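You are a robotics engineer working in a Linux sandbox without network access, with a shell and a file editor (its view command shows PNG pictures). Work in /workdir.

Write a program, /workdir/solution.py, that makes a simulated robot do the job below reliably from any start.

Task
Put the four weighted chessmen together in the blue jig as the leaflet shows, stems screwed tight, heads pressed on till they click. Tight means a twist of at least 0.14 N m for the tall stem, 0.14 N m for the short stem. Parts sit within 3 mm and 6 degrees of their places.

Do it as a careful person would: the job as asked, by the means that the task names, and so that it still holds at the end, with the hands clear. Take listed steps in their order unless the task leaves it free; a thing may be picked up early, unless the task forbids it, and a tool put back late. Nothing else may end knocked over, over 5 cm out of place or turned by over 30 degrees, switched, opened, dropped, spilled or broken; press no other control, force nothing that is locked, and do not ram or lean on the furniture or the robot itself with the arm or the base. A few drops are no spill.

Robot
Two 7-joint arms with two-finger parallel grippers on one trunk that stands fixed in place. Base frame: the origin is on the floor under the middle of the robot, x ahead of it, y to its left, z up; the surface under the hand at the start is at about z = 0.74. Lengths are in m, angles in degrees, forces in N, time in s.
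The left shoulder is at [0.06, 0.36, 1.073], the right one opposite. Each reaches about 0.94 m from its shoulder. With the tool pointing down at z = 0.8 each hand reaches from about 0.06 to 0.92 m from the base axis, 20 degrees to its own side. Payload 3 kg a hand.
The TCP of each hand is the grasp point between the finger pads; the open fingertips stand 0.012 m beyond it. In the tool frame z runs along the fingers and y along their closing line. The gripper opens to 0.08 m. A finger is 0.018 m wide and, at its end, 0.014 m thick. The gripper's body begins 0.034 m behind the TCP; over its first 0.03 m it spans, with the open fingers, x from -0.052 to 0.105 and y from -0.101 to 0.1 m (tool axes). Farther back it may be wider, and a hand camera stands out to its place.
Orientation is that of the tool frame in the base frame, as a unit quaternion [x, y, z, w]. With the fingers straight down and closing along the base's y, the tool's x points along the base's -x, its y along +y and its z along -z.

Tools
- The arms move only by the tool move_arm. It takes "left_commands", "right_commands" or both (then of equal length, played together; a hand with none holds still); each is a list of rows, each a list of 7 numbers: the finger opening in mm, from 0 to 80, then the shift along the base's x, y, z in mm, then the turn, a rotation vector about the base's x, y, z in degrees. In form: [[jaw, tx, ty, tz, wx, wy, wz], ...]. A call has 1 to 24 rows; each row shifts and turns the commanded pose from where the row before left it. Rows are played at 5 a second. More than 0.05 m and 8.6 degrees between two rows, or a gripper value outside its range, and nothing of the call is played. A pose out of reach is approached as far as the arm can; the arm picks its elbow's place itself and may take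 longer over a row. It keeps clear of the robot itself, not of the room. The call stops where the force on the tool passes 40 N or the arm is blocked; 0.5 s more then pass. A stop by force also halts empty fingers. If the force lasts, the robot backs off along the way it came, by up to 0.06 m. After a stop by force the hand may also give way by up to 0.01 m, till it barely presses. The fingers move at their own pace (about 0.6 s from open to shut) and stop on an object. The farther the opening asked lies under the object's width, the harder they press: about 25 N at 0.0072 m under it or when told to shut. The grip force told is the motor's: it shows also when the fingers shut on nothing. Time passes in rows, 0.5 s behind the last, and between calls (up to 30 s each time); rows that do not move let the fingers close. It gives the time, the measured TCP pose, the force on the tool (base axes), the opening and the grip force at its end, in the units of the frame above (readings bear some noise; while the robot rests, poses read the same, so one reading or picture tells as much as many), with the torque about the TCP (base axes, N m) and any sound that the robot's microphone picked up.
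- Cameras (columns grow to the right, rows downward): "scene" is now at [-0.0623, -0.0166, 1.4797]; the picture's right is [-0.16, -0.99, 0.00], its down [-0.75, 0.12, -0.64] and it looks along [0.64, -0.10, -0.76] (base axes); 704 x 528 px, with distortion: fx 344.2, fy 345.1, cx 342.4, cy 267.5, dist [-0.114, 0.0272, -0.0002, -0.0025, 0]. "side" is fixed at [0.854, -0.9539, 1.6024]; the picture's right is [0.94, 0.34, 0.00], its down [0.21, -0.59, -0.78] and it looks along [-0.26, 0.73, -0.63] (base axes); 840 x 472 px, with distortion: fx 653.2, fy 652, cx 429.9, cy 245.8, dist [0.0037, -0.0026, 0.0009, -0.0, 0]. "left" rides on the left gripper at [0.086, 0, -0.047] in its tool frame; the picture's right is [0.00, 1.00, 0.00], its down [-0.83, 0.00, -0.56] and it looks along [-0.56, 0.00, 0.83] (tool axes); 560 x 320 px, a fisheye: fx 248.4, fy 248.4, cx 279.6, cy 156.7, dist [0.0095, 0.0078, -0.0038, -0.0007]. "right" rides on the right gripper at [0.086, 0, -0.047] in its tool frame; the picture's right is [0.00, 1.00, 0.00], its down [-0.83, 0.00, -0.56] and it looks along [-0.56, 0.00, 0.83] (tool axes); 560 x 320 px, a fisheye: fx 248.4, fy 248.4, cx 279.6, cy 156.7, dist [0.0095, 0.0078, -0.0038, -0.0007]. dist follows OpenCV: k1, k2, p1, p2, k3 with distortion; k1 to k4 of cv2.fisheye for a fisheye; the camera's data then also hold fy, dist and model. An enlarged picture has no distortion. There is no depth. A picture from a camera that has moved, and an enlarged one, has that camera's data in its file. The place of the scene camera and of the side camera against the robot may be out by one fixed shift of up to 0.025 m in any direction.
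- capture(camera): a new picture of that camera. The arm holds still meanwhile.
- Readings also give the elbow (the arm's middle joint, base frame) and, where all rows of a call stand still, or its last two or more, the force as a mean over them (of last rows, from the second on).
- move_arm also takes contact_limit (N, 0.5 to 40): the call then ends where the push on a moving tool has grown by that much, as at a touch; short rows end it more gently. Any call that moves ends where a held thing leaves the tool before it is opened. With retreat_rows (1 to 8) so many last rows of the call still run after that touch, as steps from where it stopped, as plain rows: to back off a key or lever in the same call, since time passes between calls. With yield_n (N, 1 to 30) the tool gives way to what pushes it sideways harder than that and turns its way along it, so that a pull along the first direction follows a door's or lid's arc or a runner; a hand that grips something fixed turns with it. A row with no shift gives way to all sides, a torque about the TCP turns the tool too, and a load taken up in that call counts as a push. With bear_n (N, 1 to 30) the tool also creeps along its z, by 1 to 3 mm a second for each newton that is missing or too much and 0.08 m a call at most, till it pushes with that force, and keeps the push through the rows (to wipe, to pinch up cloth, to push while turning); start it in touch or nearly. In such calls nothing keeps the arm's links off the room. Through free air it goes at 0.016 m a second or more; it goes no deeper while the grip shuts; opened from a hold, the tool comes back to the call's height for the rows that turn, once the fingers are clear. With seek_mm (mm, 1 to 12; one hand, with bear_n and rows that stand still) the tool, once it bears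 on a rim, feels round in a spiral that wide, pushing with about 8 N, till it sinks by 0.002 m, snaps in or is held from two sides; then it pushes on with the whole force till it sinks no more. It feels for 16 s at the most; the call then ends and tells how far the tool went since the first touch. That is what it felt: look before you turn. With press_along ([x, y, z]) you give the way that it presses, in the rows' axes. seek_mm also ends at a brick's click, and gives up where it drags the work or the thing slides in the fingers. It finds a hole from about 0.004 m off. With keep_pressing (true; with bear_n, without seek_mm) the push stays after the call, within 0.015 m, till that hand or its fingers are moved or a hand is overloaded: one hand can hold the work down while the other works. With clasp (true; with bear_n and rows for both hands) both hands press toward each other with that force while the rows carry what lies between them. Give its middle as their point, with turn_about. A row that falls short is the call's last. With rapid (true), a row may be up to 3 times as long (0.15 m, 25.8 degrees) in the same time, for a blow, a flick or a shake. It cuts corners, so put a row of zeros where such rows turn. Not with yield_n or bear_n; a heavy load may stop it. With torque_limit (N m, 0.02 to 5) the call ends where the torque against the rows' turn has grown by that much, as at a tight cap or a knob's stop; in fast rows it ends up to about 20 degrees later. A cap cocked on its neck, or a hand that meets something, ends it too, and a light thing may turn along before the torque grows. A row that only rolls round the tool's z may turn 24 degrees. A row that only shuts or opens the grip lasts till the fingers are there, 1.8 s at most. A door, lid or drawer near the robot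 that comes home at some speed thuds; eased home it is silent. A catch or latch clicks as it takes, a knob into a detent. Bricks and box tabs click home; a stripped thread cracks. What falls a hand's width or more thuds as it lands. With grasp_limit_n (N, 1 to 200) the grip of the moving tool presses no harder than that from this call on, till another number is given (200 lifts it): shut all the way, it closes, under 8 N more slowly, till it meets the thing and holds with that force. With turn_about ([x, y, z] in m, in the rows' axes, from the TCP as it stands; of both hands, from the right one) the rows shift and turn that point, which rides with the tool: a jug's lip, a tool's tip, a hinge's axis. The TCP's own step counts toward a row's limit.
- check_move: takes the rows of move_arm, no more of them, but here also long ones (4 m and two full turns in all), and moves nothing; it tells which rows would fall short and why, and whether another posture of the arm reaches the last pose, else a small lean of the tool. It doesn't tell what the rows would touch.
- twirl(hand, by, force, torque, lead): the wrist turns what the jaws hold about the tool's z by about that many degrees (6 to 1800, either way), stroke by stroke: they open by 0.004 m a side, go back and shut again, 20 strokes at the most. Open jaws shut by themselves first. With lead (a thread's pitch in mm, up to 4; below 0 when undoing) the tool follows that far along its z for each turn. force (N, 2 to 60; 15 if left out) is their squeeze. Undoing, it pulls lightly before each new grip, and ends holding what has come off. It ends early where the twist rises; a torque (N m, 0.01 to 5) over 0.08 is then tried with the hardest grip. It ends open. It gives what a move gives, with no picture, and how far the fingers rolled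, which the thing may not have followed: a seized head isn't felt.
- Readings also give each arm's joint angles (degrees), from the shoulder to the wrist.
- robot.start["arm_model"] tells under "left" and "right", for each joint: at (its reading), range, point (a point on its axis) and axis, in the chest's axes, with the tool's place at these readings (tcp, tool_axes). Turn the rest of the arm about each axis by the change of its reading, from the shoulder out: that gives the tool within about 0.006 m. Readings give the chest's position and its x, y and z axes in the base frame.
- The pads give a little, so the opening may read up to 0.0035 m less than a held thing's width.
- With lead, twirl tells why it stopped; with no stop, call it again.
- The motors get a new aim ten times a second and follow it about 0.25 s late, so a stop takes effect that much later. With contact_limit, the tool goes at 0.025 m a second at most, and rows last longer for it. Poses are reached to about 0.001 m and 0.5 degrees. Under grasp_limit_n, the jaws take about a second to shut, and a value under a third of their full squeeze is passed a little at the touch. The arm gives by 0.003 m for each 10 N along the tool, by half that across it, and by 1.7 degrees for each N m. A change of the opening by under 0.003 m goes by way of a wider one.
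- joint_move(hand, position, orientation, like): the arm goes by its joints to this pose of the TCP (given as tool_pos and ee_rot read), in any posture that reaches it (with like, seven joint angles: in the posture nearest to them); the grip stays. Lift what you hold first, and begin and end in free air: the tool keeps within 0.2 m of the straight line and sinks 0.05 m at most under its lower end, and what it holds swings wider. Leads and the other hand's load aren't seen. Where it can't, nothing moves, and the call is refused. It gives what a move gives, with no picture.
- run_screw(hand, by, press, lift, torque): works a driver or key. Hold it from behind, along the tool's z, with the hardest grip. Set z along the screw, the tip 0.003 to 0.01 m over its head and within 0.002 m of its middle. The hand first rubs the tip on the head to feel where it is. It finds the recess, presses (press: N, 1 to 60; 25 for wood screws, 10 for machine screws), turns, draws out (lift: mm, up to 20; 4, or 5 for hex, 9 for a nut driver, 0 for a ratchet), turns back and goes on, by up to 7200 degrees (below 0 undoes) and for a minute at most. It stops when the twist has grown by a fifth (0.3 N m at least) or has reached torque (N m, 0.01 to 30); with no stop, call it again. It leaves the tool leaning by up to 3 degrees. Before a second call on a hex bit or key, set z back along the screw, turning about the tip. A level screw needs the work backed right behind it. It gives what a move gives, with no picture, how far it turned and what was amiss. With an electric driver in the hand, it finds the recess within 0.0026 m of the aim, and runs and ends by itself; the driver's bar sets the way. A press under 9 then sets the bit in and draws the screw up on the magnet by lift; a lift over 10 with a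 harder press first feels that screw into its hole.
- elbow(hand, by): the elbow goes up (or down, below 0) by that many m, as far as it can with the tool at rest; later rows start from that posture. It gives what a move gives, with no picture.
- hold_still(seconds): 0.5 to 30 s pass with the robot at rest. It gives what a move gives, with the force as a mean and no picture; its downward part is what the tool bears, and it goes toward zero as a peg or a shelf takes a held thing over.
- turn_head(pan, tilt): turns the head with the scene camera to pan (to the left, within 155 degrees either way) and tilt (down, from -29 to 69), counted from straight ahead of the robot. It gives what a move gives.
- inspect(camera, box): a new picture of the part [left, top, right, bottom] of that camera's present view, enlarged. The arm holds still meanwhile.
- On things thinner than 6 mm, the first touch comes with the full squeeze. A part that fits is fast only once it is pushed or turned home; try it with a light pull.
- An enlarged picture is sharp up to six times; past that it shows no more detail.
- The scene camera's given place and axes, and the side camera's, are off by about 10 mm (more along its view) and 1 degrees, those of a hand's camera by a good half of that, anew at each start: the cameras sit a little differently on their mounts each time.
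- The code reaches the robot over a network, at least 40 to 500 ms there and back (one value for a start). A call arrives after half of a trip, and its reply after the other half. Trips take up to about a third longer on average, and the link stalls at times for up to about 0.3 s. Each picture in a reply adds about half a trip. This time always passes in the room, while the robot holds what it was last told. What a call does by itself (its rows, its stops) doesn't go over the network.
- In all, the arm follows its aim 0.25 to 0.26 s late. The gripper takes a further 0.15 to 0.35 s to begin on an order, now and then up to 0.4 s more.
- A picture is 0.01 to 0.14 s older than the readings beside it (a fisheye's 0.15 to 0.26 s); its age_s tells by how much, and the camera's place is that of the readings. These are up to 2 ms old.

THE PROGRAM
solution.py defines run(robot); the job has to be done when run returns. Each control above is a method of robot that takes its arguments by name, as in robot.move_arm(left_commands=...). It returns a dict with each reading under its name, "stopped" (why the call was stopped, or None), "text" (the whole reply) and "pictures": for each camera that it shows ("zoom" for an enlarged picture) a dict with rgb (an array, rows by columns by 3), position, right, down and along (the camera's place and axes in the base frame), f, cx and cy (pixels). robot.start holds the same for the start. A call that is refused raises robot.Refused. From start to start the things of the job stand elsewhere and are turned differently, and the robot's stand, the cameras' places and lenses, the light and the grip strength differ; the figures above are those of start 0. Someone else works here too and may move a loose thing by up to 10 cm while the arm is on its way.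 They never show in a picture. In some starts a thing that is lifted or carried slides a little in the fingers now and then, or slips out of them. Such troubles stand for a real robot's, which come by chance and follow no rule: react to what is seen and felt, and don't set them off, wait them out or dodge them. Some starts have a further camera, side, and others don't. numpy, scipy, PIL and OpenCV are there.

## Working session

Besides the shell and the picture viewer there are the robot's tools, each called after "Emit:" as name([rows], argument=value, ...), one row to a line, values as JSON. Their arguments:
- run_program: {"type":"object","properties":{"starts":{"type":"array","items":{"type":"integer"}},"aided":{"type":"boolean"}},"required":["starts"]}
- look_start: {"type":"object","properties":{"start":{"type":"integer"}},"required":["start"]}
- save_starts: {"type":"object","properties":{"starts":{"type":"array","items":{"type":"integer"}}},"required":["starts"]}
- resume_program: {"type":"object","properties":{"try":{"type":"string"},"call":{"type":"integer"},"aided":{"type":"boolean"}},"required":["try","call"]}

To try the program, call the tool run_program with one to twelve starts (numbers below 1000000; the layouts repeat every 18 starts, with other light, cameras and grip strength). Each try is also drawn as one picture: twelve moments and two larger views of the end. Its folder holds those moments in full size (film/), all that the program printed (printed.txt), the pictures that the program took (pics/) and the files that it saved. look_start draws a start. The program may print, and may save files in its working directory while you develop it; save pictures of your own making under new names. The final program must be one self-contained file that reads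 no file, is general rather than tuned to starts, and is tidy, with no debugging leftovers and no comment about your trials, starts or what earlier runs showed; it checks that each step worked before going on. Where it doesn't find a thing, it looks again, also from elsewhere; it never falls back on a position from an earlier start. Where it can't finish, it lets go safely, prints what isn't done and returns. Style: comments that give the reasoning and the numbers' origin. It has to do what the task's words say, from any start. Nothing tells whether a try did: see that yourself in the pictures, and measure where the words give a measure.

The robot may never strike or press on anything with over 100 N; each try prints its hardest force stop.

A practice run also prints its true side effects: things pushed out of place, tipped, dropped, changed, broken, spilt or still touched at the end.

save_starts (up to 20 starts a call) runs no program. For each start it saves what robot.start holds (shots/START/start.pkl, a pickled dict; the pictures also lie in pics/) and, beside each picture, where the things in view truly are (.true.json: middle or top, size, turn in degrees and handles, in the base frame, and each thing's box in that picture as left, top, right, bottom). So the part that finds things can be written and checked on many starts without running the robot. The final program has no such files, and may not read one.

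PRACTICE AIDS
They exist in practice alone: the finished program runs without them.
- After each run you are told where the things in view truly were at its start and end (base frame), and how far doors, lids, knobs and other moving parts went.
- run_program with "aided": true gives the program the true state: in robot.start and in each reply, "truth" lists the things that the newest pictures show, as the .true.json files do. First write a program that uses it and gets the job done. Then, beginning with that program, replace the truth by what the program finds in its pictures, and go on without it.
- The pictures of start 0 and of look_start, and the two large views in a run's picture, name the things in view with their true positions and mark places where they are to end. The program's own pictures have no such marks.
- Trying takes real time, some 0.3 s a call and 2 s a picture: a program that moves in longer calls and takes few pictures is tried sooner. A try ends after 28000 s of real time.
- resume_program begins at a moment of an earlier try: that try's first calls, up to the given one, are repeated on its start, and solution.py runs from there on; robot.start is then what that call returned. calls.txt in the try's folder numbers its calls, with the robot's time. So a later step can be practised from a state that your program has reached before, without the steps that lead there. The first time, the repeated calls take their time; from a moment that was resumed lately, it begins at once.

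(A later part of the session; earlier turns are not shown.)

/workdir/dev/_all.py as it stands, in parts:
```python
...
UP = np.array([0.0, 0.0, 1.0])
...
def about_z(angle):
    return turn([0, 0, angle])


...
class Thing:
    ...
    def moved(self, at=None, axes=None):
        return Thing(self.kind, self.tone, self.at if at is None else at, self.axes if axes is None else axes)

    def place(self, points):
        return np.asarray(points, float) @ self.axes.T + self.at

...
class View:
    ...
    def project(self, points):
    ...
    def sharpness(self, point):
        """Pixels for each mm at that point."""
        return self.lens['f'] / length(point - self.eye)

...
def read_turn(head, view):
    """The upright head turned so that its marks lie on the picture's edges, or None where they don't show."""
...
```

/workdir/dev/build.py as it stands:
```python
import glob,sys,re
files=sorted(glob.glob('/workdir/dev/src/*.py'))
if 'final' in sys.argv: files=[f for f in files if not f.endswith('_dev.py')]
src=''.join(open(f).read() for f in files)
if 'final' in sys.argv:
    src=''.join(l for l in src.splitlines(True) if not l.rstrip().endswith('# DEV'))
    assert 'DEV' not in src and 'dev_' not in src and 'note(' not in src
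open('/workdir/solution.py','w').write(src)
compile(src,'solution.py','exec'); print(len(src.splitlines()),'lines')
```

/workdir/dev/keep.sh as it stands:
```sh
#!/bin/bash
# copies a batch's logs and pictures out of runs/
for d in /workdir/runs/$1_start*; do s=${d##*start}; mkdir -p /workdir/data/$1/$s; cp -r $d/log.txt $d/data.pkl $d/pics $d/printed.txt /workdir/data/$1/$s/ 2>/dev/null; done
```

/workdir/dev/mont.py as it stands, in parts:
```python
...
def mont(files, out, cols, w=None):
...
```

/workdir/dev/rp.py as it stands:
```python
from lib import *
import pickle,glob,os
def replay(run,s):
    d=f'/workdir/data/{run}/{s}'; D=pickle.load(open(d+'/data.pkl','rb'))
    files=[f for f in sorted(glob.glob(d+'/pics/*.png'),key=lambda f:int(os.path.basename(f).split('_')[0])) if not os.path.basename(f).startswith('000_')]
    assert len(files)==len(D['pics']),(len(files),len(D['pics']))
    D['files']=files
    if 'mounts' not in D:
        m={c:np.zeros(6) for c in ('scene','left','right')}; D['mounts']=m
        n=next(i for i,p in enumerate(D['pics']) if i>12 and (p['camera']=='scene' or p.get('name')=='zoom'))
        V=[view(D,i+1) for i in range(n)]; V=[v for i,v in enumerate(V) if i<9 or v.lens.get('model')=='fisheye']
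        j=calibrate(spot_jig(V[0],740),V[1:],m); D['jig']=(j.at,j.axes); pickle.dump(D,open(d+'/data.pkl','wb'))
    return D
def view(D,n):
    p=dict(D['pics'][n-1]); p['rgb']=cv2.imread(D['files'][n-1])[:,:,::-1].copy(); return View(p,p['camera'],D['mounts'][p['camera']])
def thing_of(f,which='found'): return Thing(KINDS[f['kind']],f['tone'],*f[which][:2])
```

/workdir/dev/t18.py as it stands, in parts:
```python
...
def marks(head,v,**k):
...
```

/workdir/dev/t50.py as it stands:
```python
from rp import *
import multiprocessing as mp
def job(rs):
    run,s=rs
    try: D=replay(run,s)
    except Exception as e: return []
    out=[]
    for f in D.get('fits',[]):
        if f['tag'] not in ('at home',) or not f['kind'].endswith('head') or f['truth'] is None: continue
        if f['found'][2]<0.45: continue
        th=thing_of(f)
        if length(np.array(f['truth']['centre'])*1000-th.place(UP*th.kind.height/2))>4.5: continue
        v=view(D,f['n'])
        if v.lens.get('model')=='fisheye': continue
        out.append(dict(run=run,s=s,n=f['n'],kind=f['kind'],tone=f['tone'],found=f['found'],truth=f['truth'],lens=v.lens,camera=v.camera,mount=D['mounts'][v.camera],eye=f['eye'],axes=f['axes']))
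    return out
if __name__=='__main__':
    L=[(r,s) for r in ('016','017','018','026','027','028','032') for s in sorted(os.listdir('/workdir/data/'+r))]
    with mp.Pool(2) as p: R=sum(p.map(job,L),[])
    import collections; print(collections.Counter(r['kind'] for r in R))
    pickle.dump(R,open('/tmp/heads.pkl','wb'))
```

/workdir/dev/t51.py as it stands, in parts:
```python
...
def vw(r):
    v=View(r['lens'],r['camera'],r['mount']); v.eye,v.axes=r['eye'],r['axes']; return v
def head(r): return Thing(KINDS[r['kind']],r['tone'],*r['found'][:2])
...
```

View /tmp/m.png

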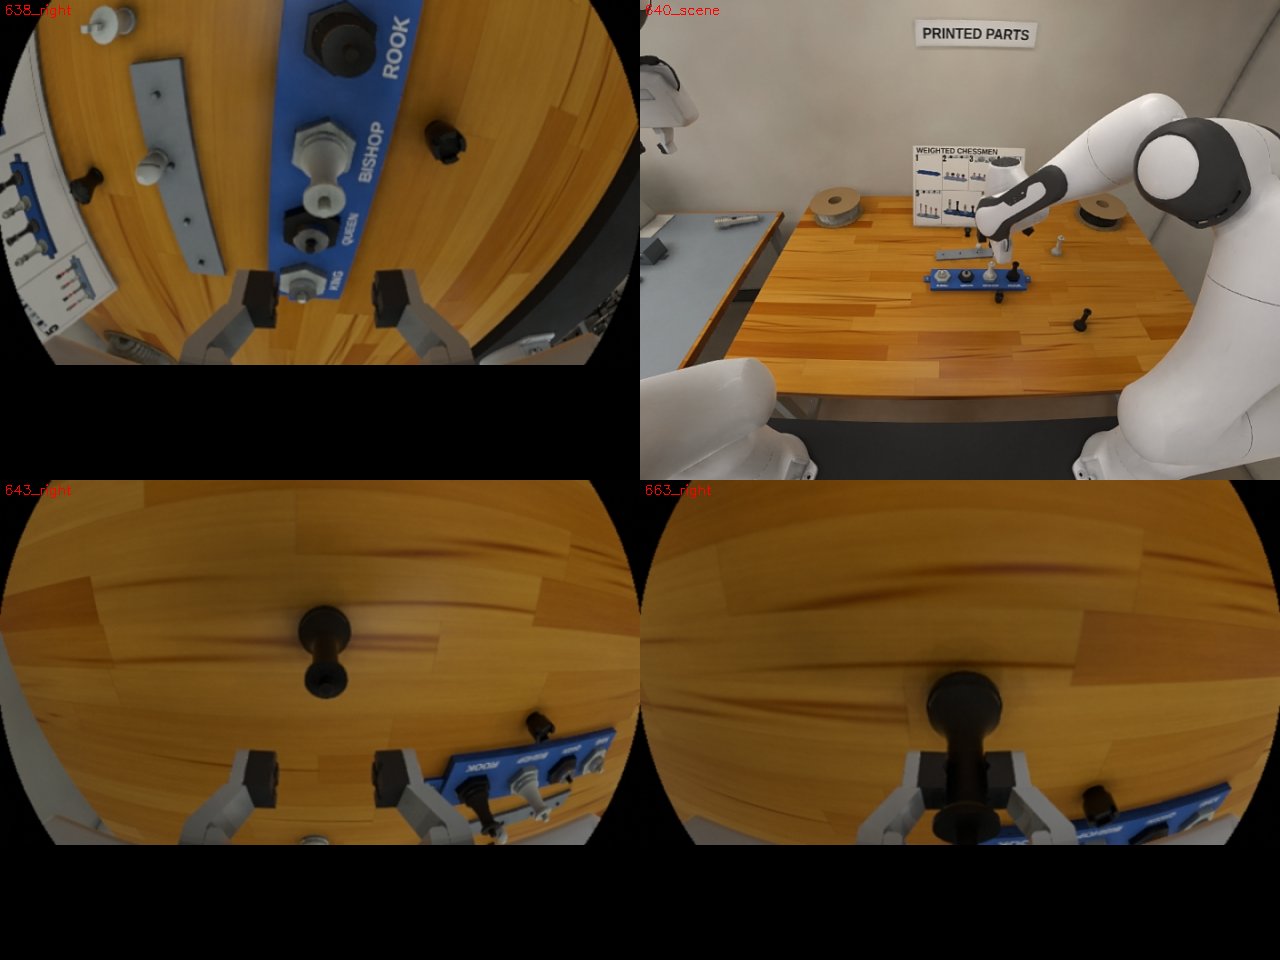

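Emit:
run_program(starts=[2012,2013,2014,2015,2016,2017])

```text
start 2012: the program ran to its end; ended at 2033 s after 1018 calls; force stops 0; side effects: none; picture: runs/035_start2012/film.png
truly, at the start (base frame, m): large foot middle [0.423, 0.296, 0.757], turned -168.0 degrees; large steel weight middle [0.769, 0.085, 0.745], turned 26.0 degrees; large foot middle [0.427, 0.171, 0.757], turned -14.0 degrees; large steel weight middle [0.689, 0.121, 0.745], turned 53.0 degrees; small foot middle [0.759, 0.278, 0.757], turned 168.0 degrees; small steel weight middle [0.661, 0.279, 0.745], turned -5.0 degrees; small foot middle [0.582, 0.223, 0.757], turned 123.0 degrees; small steel weight middle [0.533, -0.115, 0.745], turned 49.0 degrees; tall stem middle [0.365, -0.431, 0.78], turned -48.0 degrees; king head middle [0.506, 0.115, 0.763], turned 163.0 degrees; tall stem middle [0.553, -0.273, 0.78], turned 26.0 degrees; queen head middle [0.668, -0.312, 0.756], turned -113.0 degrees; short stem middle [0.439, -0.116, 0.77], turned 128.0 degrees; bishop head middle [0.719, 0.169, 0.756], turned -84.0 degrees; short stem middle [0.477, -0.195, 0.77], turned -175.0 degrees; rook head middle [0.745, -0.241, 0.754], turned -135.0 degrees
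truly, at the end (base frame, m): large foot middle [0.594, 0.064, 0.765], turned -152.0 degrees; large steel weight middle [0.594, 0.064, 0.767], turned 25.0 degrees; large foot middle [0.594, -0.012, 0.765], turned -31.0 degrees; large steel weight middle [0.594, -0.012, 0.767], turned 52.0 degrees; small foot middle [0.594, -0.088, 0.765], turned 148.0 degrees; small steel weight middle [0.594, -0.088, 0.767], turned -7.0 degrees; small foot middle [0.594, -0.164, 0.765], turned 149.0 degrees; small steel weight middle [0.595, -0.164, 0.767], turned -13.0 degrees; tall stem middle [0.594, 0.064, 0.802], turned -103.0 degrees; king head middle [0.594, 0.065, 0.857], turned 88.0 degrees; tall stem middle [0.594, -0.012, 0.802], turned -29.0 degrees; queen head middle [0.594, -0.012, 0.85], turned -90.0 degrees; short stem middle [0.594, -0.088, 0.792], turned 73.0 degrees; bishop head middle [0.594, -0.088, 0.83], turned -89.0 degrees; short stem middle [0.594, -0.164, 0.792], turned 129.0 degrees; rook head middle [0.594, -0.164, 0.828], turned -90.0 degrees
All four chessmen stand finished in the jig. The stems took a twist of (N m): rook 0.27, bishop 0.24, queen 0.22, king 0.27.

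start 2013: the program ran to its end; ended at 2189 s after 1323 calls; force stops 0; side effects: none; picture: runs/035_start2013/film.png
truly, at the start (base frame, m): large foot middle [0.39, 0.001, 0.757], turned 162.0 degrees; large steel weight middle [0.464, -0.089, 0.745], turned 89.0 degrees; large foot middle [0.708, 0.342, 0.757], turned -71.0 degrees; large steel weight middle [0.61, 0.199, 0.745], turned 101.0 degrees; small foot middle [0.608, 0.104, 0.757], turned 163.0 degrees; small steel weight middle [0.746, 0.214, 0.745], turned -140.0 degrees; small foot middle [0.66, 0.264, 0.757], turned -142.0 degrees; small steel weight middle [0.474, -0.14, 0.745], turned -179.0 degrees; tall stem middle [0.719, -0.458, 0.78], turned -179.0 degrees; king head middle [0.397, -0.152, 0.763], turned -16.0 degrees; tall stem middle [0.609, -0.403, 0.78], turned 29.0 degrees; queen head middle [0.785, -0.005, 0.752], turned -64.0 degrees; short stem middle [0.669, -0.169, 0.77], turned 144.0 degrees; bishop head middle [0.671, -0.372, 0.756], turned 35.0 degrees; short stem middle [0.522, -0.348, 0.77], turned -147.0 degrees; rook head middle [0.749, 0.113, 0.754], turned -56.0 degrees
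truly, at the end (base frame, m): large foot middle [0.594, -0.036, 0.765], turned 149.0 degrees; large steel weight middle [0.595, -0.112, 0.767], turned 87.0 degrees; large foot middle [0.594, -0.112, 0.765], turned -91.0 degrees; large steel weight middle [0.594, -0.036, 0.767], turned 100.0 degrees; small foot middle [0.594, -0.188, 0.765], turned 148.0 degrees; small steel weight middle [0.594, -0.188, 0.767], turned -143.0 degrees; small foot middle [0.595, -0.264, 0.765], turned -150.0 degrees; small steel weight middle [0.594, -0.264, 0.767], turned 180.0 degrees; tall stem middle [0.594, -0.036, 0.802], turned 138.0 degrees; king head middle [0.594, -0.036, 0.857], turned -91.0 degrees; tall stem middle [0.594, -0.112, 0.802], turned -26.0 degrees; queen head middle [0.594, -0.112, 0.85], turned -90.0 degrees; short stem middle [0.594, -0.188, 0.792], turned 89.0 degrees; bishop head middle [0.594, -0.187, 0.83], turned -91.0 degrees; short stem middle [0.595, -0.264, 0.792], turned 147.0 degrees; rook head middle [0.594, -0.264, 0.828], turned -90.0 degrees
Trying again: the left hand was stopped: stopped in row 24 (left hand): the held thing left the tool; the commanded pose is now the measured one.
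Trying again: the left hand was stopped: stopped in row 7 (left hand): the held thing left the tool; the commanded pose is now the measured one.
All four chessmen stand finished in the jig. The stems took a twist of (N m): rook 0.38, bishop 0.28, queen 0.22, king 0.24.

start 2014: the program ran to its end; ended at 1718 s after 1092 calls; force stops 0; side effects: none; picture: runs/035_start2014/film.png
truly, at the start (base frame, m): large foot middle [0.519, 0.301, 0.757], turned 49.0 degrees; large steel weight middle [0.456, 0.208, 0.745], turned 155.0 degrees; large foot middle [0.706, 0.129, 0.757], turned -171.0 degrees; large steel weight middle [0.553, 0.098, 0.745], turned -36.0 degrees; small foot middle [0.406, -0.077, 0.757], turned 42.0 degrees; small steel weight middle [0.718, 0.074, 0.745], turned 171.0 degrees; small foot middle [0.465, 0.092, 0.757], turned -90.0 degrees; small steel weight middle [0.485, -0.164, 0.745], turned -165.0 degrees; tall stem middle [0.677, -0.362, 0.78], turned 137.0 degrees; king head middle [0.662, 0.046, 0.763], turned -11.0 degrees; tall stem middle [0.46, -0.325, 0.78], turned 22.0 degrees; queen head middle [0.675, -0.216, 0.752], turned 80.0 degrees; short stem middle [0.501, -0.239, 0.77], turned -31.0 degrees; bishop head middle [0.633, 0.113, 0.756], turned 146.0 degrees; short stem middle [0.404, -0.442, 0.77], turned -29.0 degrees; rook head middle [0.78, -0.129, 0.754], turned 165.0 degrees
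truly, at the end (base frame, m): large foot middle [0.594, -0.036, 0.765], turned 29.0 degrees; large steel weight middle [0.594, -0.036, 0.767], turned 154.0 degrees; large foot middle [0.594, -0.112, 0.765], turned -150.0 degrees; large steel weight middle [0.594, -0.112, 0.767], turned -36.0 degrees; small foot middle [0.594, -0.188, 0.765], turned 31.0 degrees; small steel weight middle [0.594, -0.187, 0.767], turned 173.0 degrees; small foot middle [0.594, -0.264, 0.765], turned -151.0 degrees; small steel weight middle [0.594, -0.264, 0.767], turned 178.0 degrees; tall stem middle [0.594, -0.036, 0.802], turned 83.0 degrees; king head middle [0.594, -0.036, 0.857], turned -91.0 degrees; tall stem middle [0.594, -0.112, 0.802], turned -33.0 degrees; queen head middle [0.594, -0.112, 0.85], turned 134.0 degrees; short stem middle [0.594, -0.188, 0.792], turned -38.0 degrees; bishop head middle [0.594, -0.188, 0.83], turned -91.0 degrees; short stem middle [0.594, -0.264, 0.792], turned -84.0 degrees; rook head middle [0.594, -0.264, 0.828], turned 180.0 degrees
All four chessmen stand finished in the jig. The stems took a twist of (N m): rook 0.27, bishop 0.26, queen 0.26, king 0.29.

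start 2015: the program ran to its end; ended at 1625 s after 992 calls; force stops 0; side effects: none; picture: runs/035_start2015/film.png
truly, at the start (base frame, m): large foot middle [0.447, 0.169, 0.757], turned 65.0 degrees; large steel weight middle [0.724, 0.387, 0.745], turned 119.0 degrees; large foot middle [0.735, 0.175, 0.757], turned 55.0 degrees; large steel weight middle [0.846, 0.352, 0.745], turned -15.0 degrees; small foot middle [0.39, 0.257, 0.757], turned -25.0 degrees; small steel weight middle [0.65, 0.379, 0.745], turned -54.0 degrees; small foot middle [0.45, 0.001, 0.757], turned -174.0 degrees; small steel weight middle [0.802, 0.145, 0.745], turned -148.0 degrees; tall stem middle [0.641, -0.36, 0.78], turned -50.0 degrees; king head middle [0.669, 0.259, 0.763], turned -26.0 degrees; tall stem middle [0.414, -0.058, 0.78], turned -88.0 degrees; queen head middle [0.721, 0.066, 0.764], turned 58.0 degrees; short stem middle [0.517, -0.158, 0.77], turned -4.0 degrees; bishop head middle [0.795, -0.028, 0.756], turned -3.0 degrees; short stem middle [0.556, -0.294, 0.77], turned 180.0 degrees; rook head middle [0.513, 0.035, 0.754], turned 141.0 degrees
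truly, at the end (base frame, m): large foot middle [0.594, 0.164, 0.765], turned 89.0 degrees; large steel weight middle [0.595, 0.088, 0.767], turned 118.0 degrees; large foot middle [0.594, 0.088, 0.765], turned 29.0 degrees; large steel weight middle [0.594, 0.164, 0.767], turned -16.0 degrees; small foot middle [0.594, 0.012, 0.765], turned -32.0 degrees; small steel weight middle [0.594, 0.012, 0.767], turned -56.0 degrees; small foot middle [0.594, -0.064, 0.765], turned -151.0 degrees; small steel weight middle [0.594, -0.064, 0.767], turned -150.0 degrees; tall stem middle [0.594, 0.164, 0.802], turned -104.0 degrees; king head middle [0.594, 0.164, 0.857], turned -95.0 degrees; tall stem middle [0.594, 0.088, 0.802], turned -143.0 degrees; queen head middle [0.594, 0.088, 0.85], turned 44.0 degrees; short stem middle [0.594, 0.012, 0.792], turned -59.0 degrees; bishop head middle [0.594, 0.012, 0.83], turned -89.0 degrees; short stem middle [0.594, -0.064, 0.792], turned 124.0 degrees; rook head middle [0.594, -0.064, 0.828], turned 180.0 degrees
All four chessmen stand finished in the jig. The stems took a twist of (N m): rook 0.27, bishop 0.40, queen 0.24, king 0.24.

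start 2016: the program ran to its end; ended at 1654 s after 1084 calls; force stops 0; side effects: none; picture: runs/035_start2016/film.png
truly, at the start (base frame, m): large foot middle [0.477, 0.1, 0.757], turned 38.0 degrees; large steel weight middle [0.625, 0.199, 0.745], turned -172.0 degrees; large foot middle [0.692, 0.275, 0.757], turned 27.0 degrees; large steel weight middle [0.697, 0.173, 0.745], turned 80.0 degrees; small foot middle [0.784, 0.235, 0.757], turned -167.0 degrees; small steel weight middle [0.595, 0.141, 0.745], turned -55.0 degrees; small foot middle [0.466, 0.226, 0.757], turned -72.0 degrees; small steel weight middle [0.765, -0.211, 0.745], turned 21.0 degrees; tall stem middle [0.554, -0.399, 0.78], turned -5.0 degrees; king head middle [0.647, 0.096, 0.763], turned 158.0 degrees; tall stem middle [0.511, -0.102, 0.78], turned -32.0 degrees; queen head middle [0.774, -0.087, 0.756], turned 155.0 degrees; short stem middle [0.501, -0.233, 0.77], turned -164.0 degrees; bishop head middle [0.509, -0.02, 0.756], turned -118.0 degrees; short stem middle [0.736, -0.322, 0.77], turned 158.0 degrees; rook head middle [0.666, -0.201, 0.754], turned -84.0 degrees
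truly, at the end (base frame, m): large foot middle [0.594, 0.064, 0.765], turned 30.0 degrees; large steel weight middle [0.594, 0.064, 0.767], turned -178.0 degrees; large foot middle [0.594, -0.012, 0.765], turned 29.0 degrees; large steel weight middle [0.594, -0.012, 0.767], turned 77.0 degrees; small foot middle [0.594, -0.088, 0.765], turned -148.0 degrees; small steel weight middle [0.594, -0.088, 0.767], turned -98.0 degrees; small foot middle [0.594, -0.164, 0.765], turned -90.0 degrees; small steel weight middle [0.594, -0.164, 0.767], turned 4.0 degrees; tall stem middle [0.594, 0.064, 0.802], turned -58.0 degrees; king head middle [0.594, 0.064, 0.857], turned 87.0 degrees; tall stem middle [0.594, -0.012, 0.802], turned -92.0 degrees; queen head middle [0.594, -0.012, 0.85], turned -180.0 degrees; short stem middle [0.594, -0.088, 0.792], turned 143.0 degrees; bishop head middle [0.594, -0.088, 0.83], turned -88.0 degrees; short stem middle [0.594, -0.164, 0.792], turned 104.0 degrees; rook head middle [0.594, -0.164, 0.828], turned -89.0 degrees
Trying again: the left hand was stopped: stopped in row 7 (left hand): the held thing left the tool; the commanded pose is now the measured one.
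All four chessmen stand finished in the jig. The stems took a twist of (N m): rook 0.32, bishop 0.32, queen 0.27, king 0.32.

start 2017: the program ran to its end; ended at 2002 s after 1140 calls; force stops 0; side effects: none; picture: runs/035_start2017/film.png
truly, at the start (base frame, m): large foot middle [0.613, 0.376, 0.757], turned -120.0 degrees; large steel weight middle [0.701, 0.252, 0.745], turned 19.0 degrees; large foot middle [0.868, 0.257, 0.757], turned 5.0 degrees; large steel weight middle [0.595, -0.159, 0.745], turned -94.0 degrees; small foot middle [0.633, 0.15, 0.757], turned -43.0 degrees; small steel weight middle [0.797, 0.175, 0.745], turned -173.0 degrees; small foot middle [0.604, 0.281, 0.757], turned -120.0 degrees; small steel weight middle [0.838, 0.097, 0.745], turned -132.0 degrees; tall stem middle [0.58, -0.409, 0.78], turned 116.0 degrees; king head middle [0.75, 0.097, 0.763], turned 32.0 degrees; tall stem middle [0.75, -0.448, 0.78], turned -113.0 degrees; queen head middle [0.577, 0.046, 0.756], turned -176.0 degrees; short stem middle [0.578, -0.01, 0.77], turned -1.0 degrees; bishop head middle [0.853, -0.25, 0.756], turned 169.0 degrees; short stem middle [0.577, -0.219, 0.77], turned 99.0 degrees; rook head middle [0.769, -0.298, 0.754], turned -60.0 degrees
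truly, at the end (base frame, m): large foot middle [0.694, 0.015, 0.765], turned -150.0 degrees; large steel weight middle [0.694, 0.014, 0.767], turned 18.0 degrees; large foot middle [0.694, -0.062, 0.765], turned 28.0 degrees; large steel weight middle [0.694, -0.062, 0.767], turned -95.0 degrees; small foot middle [0.694, -0.138, 0.765], turned -28.0 degrees; small steel weight middle [0.694, -0.138, 0.767], turned -172.0 degrees; small foot middle [0.694, -0.214, 0.765], turned -151.0 degrees; small steel weight middle [0.694, -0.214, 0.767], turned -133.0 degrees; tall stem middle [0.694, 0.015, 0.802], turned 62.0 degrees; king head middle [0.694, 0.015, 0.857], turned 90.0 degrees; tall stem middle [0.694, -0.062, 0.802], turned -170.0 degrees; queen head middle [0.694, -0.062, 0.85], turned 179.0 degrees; short stem middle [0.694, -0.138, 0.792], turned -53.0 degrees; bishop head middle [0.694, -0.138, 0.83], turned -88.0 degrees; short stem middle [0.694, -0.214, 0.792], turned 46.0 degrees; rook head middle [0.694, -0.214, 0.828], turned -89.0 degrees
All four chessmen stand finished in the jig. The stems took a twist of (N m): rook 0.29, bishop 0.24, queen 0.29, king 0.28.
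```

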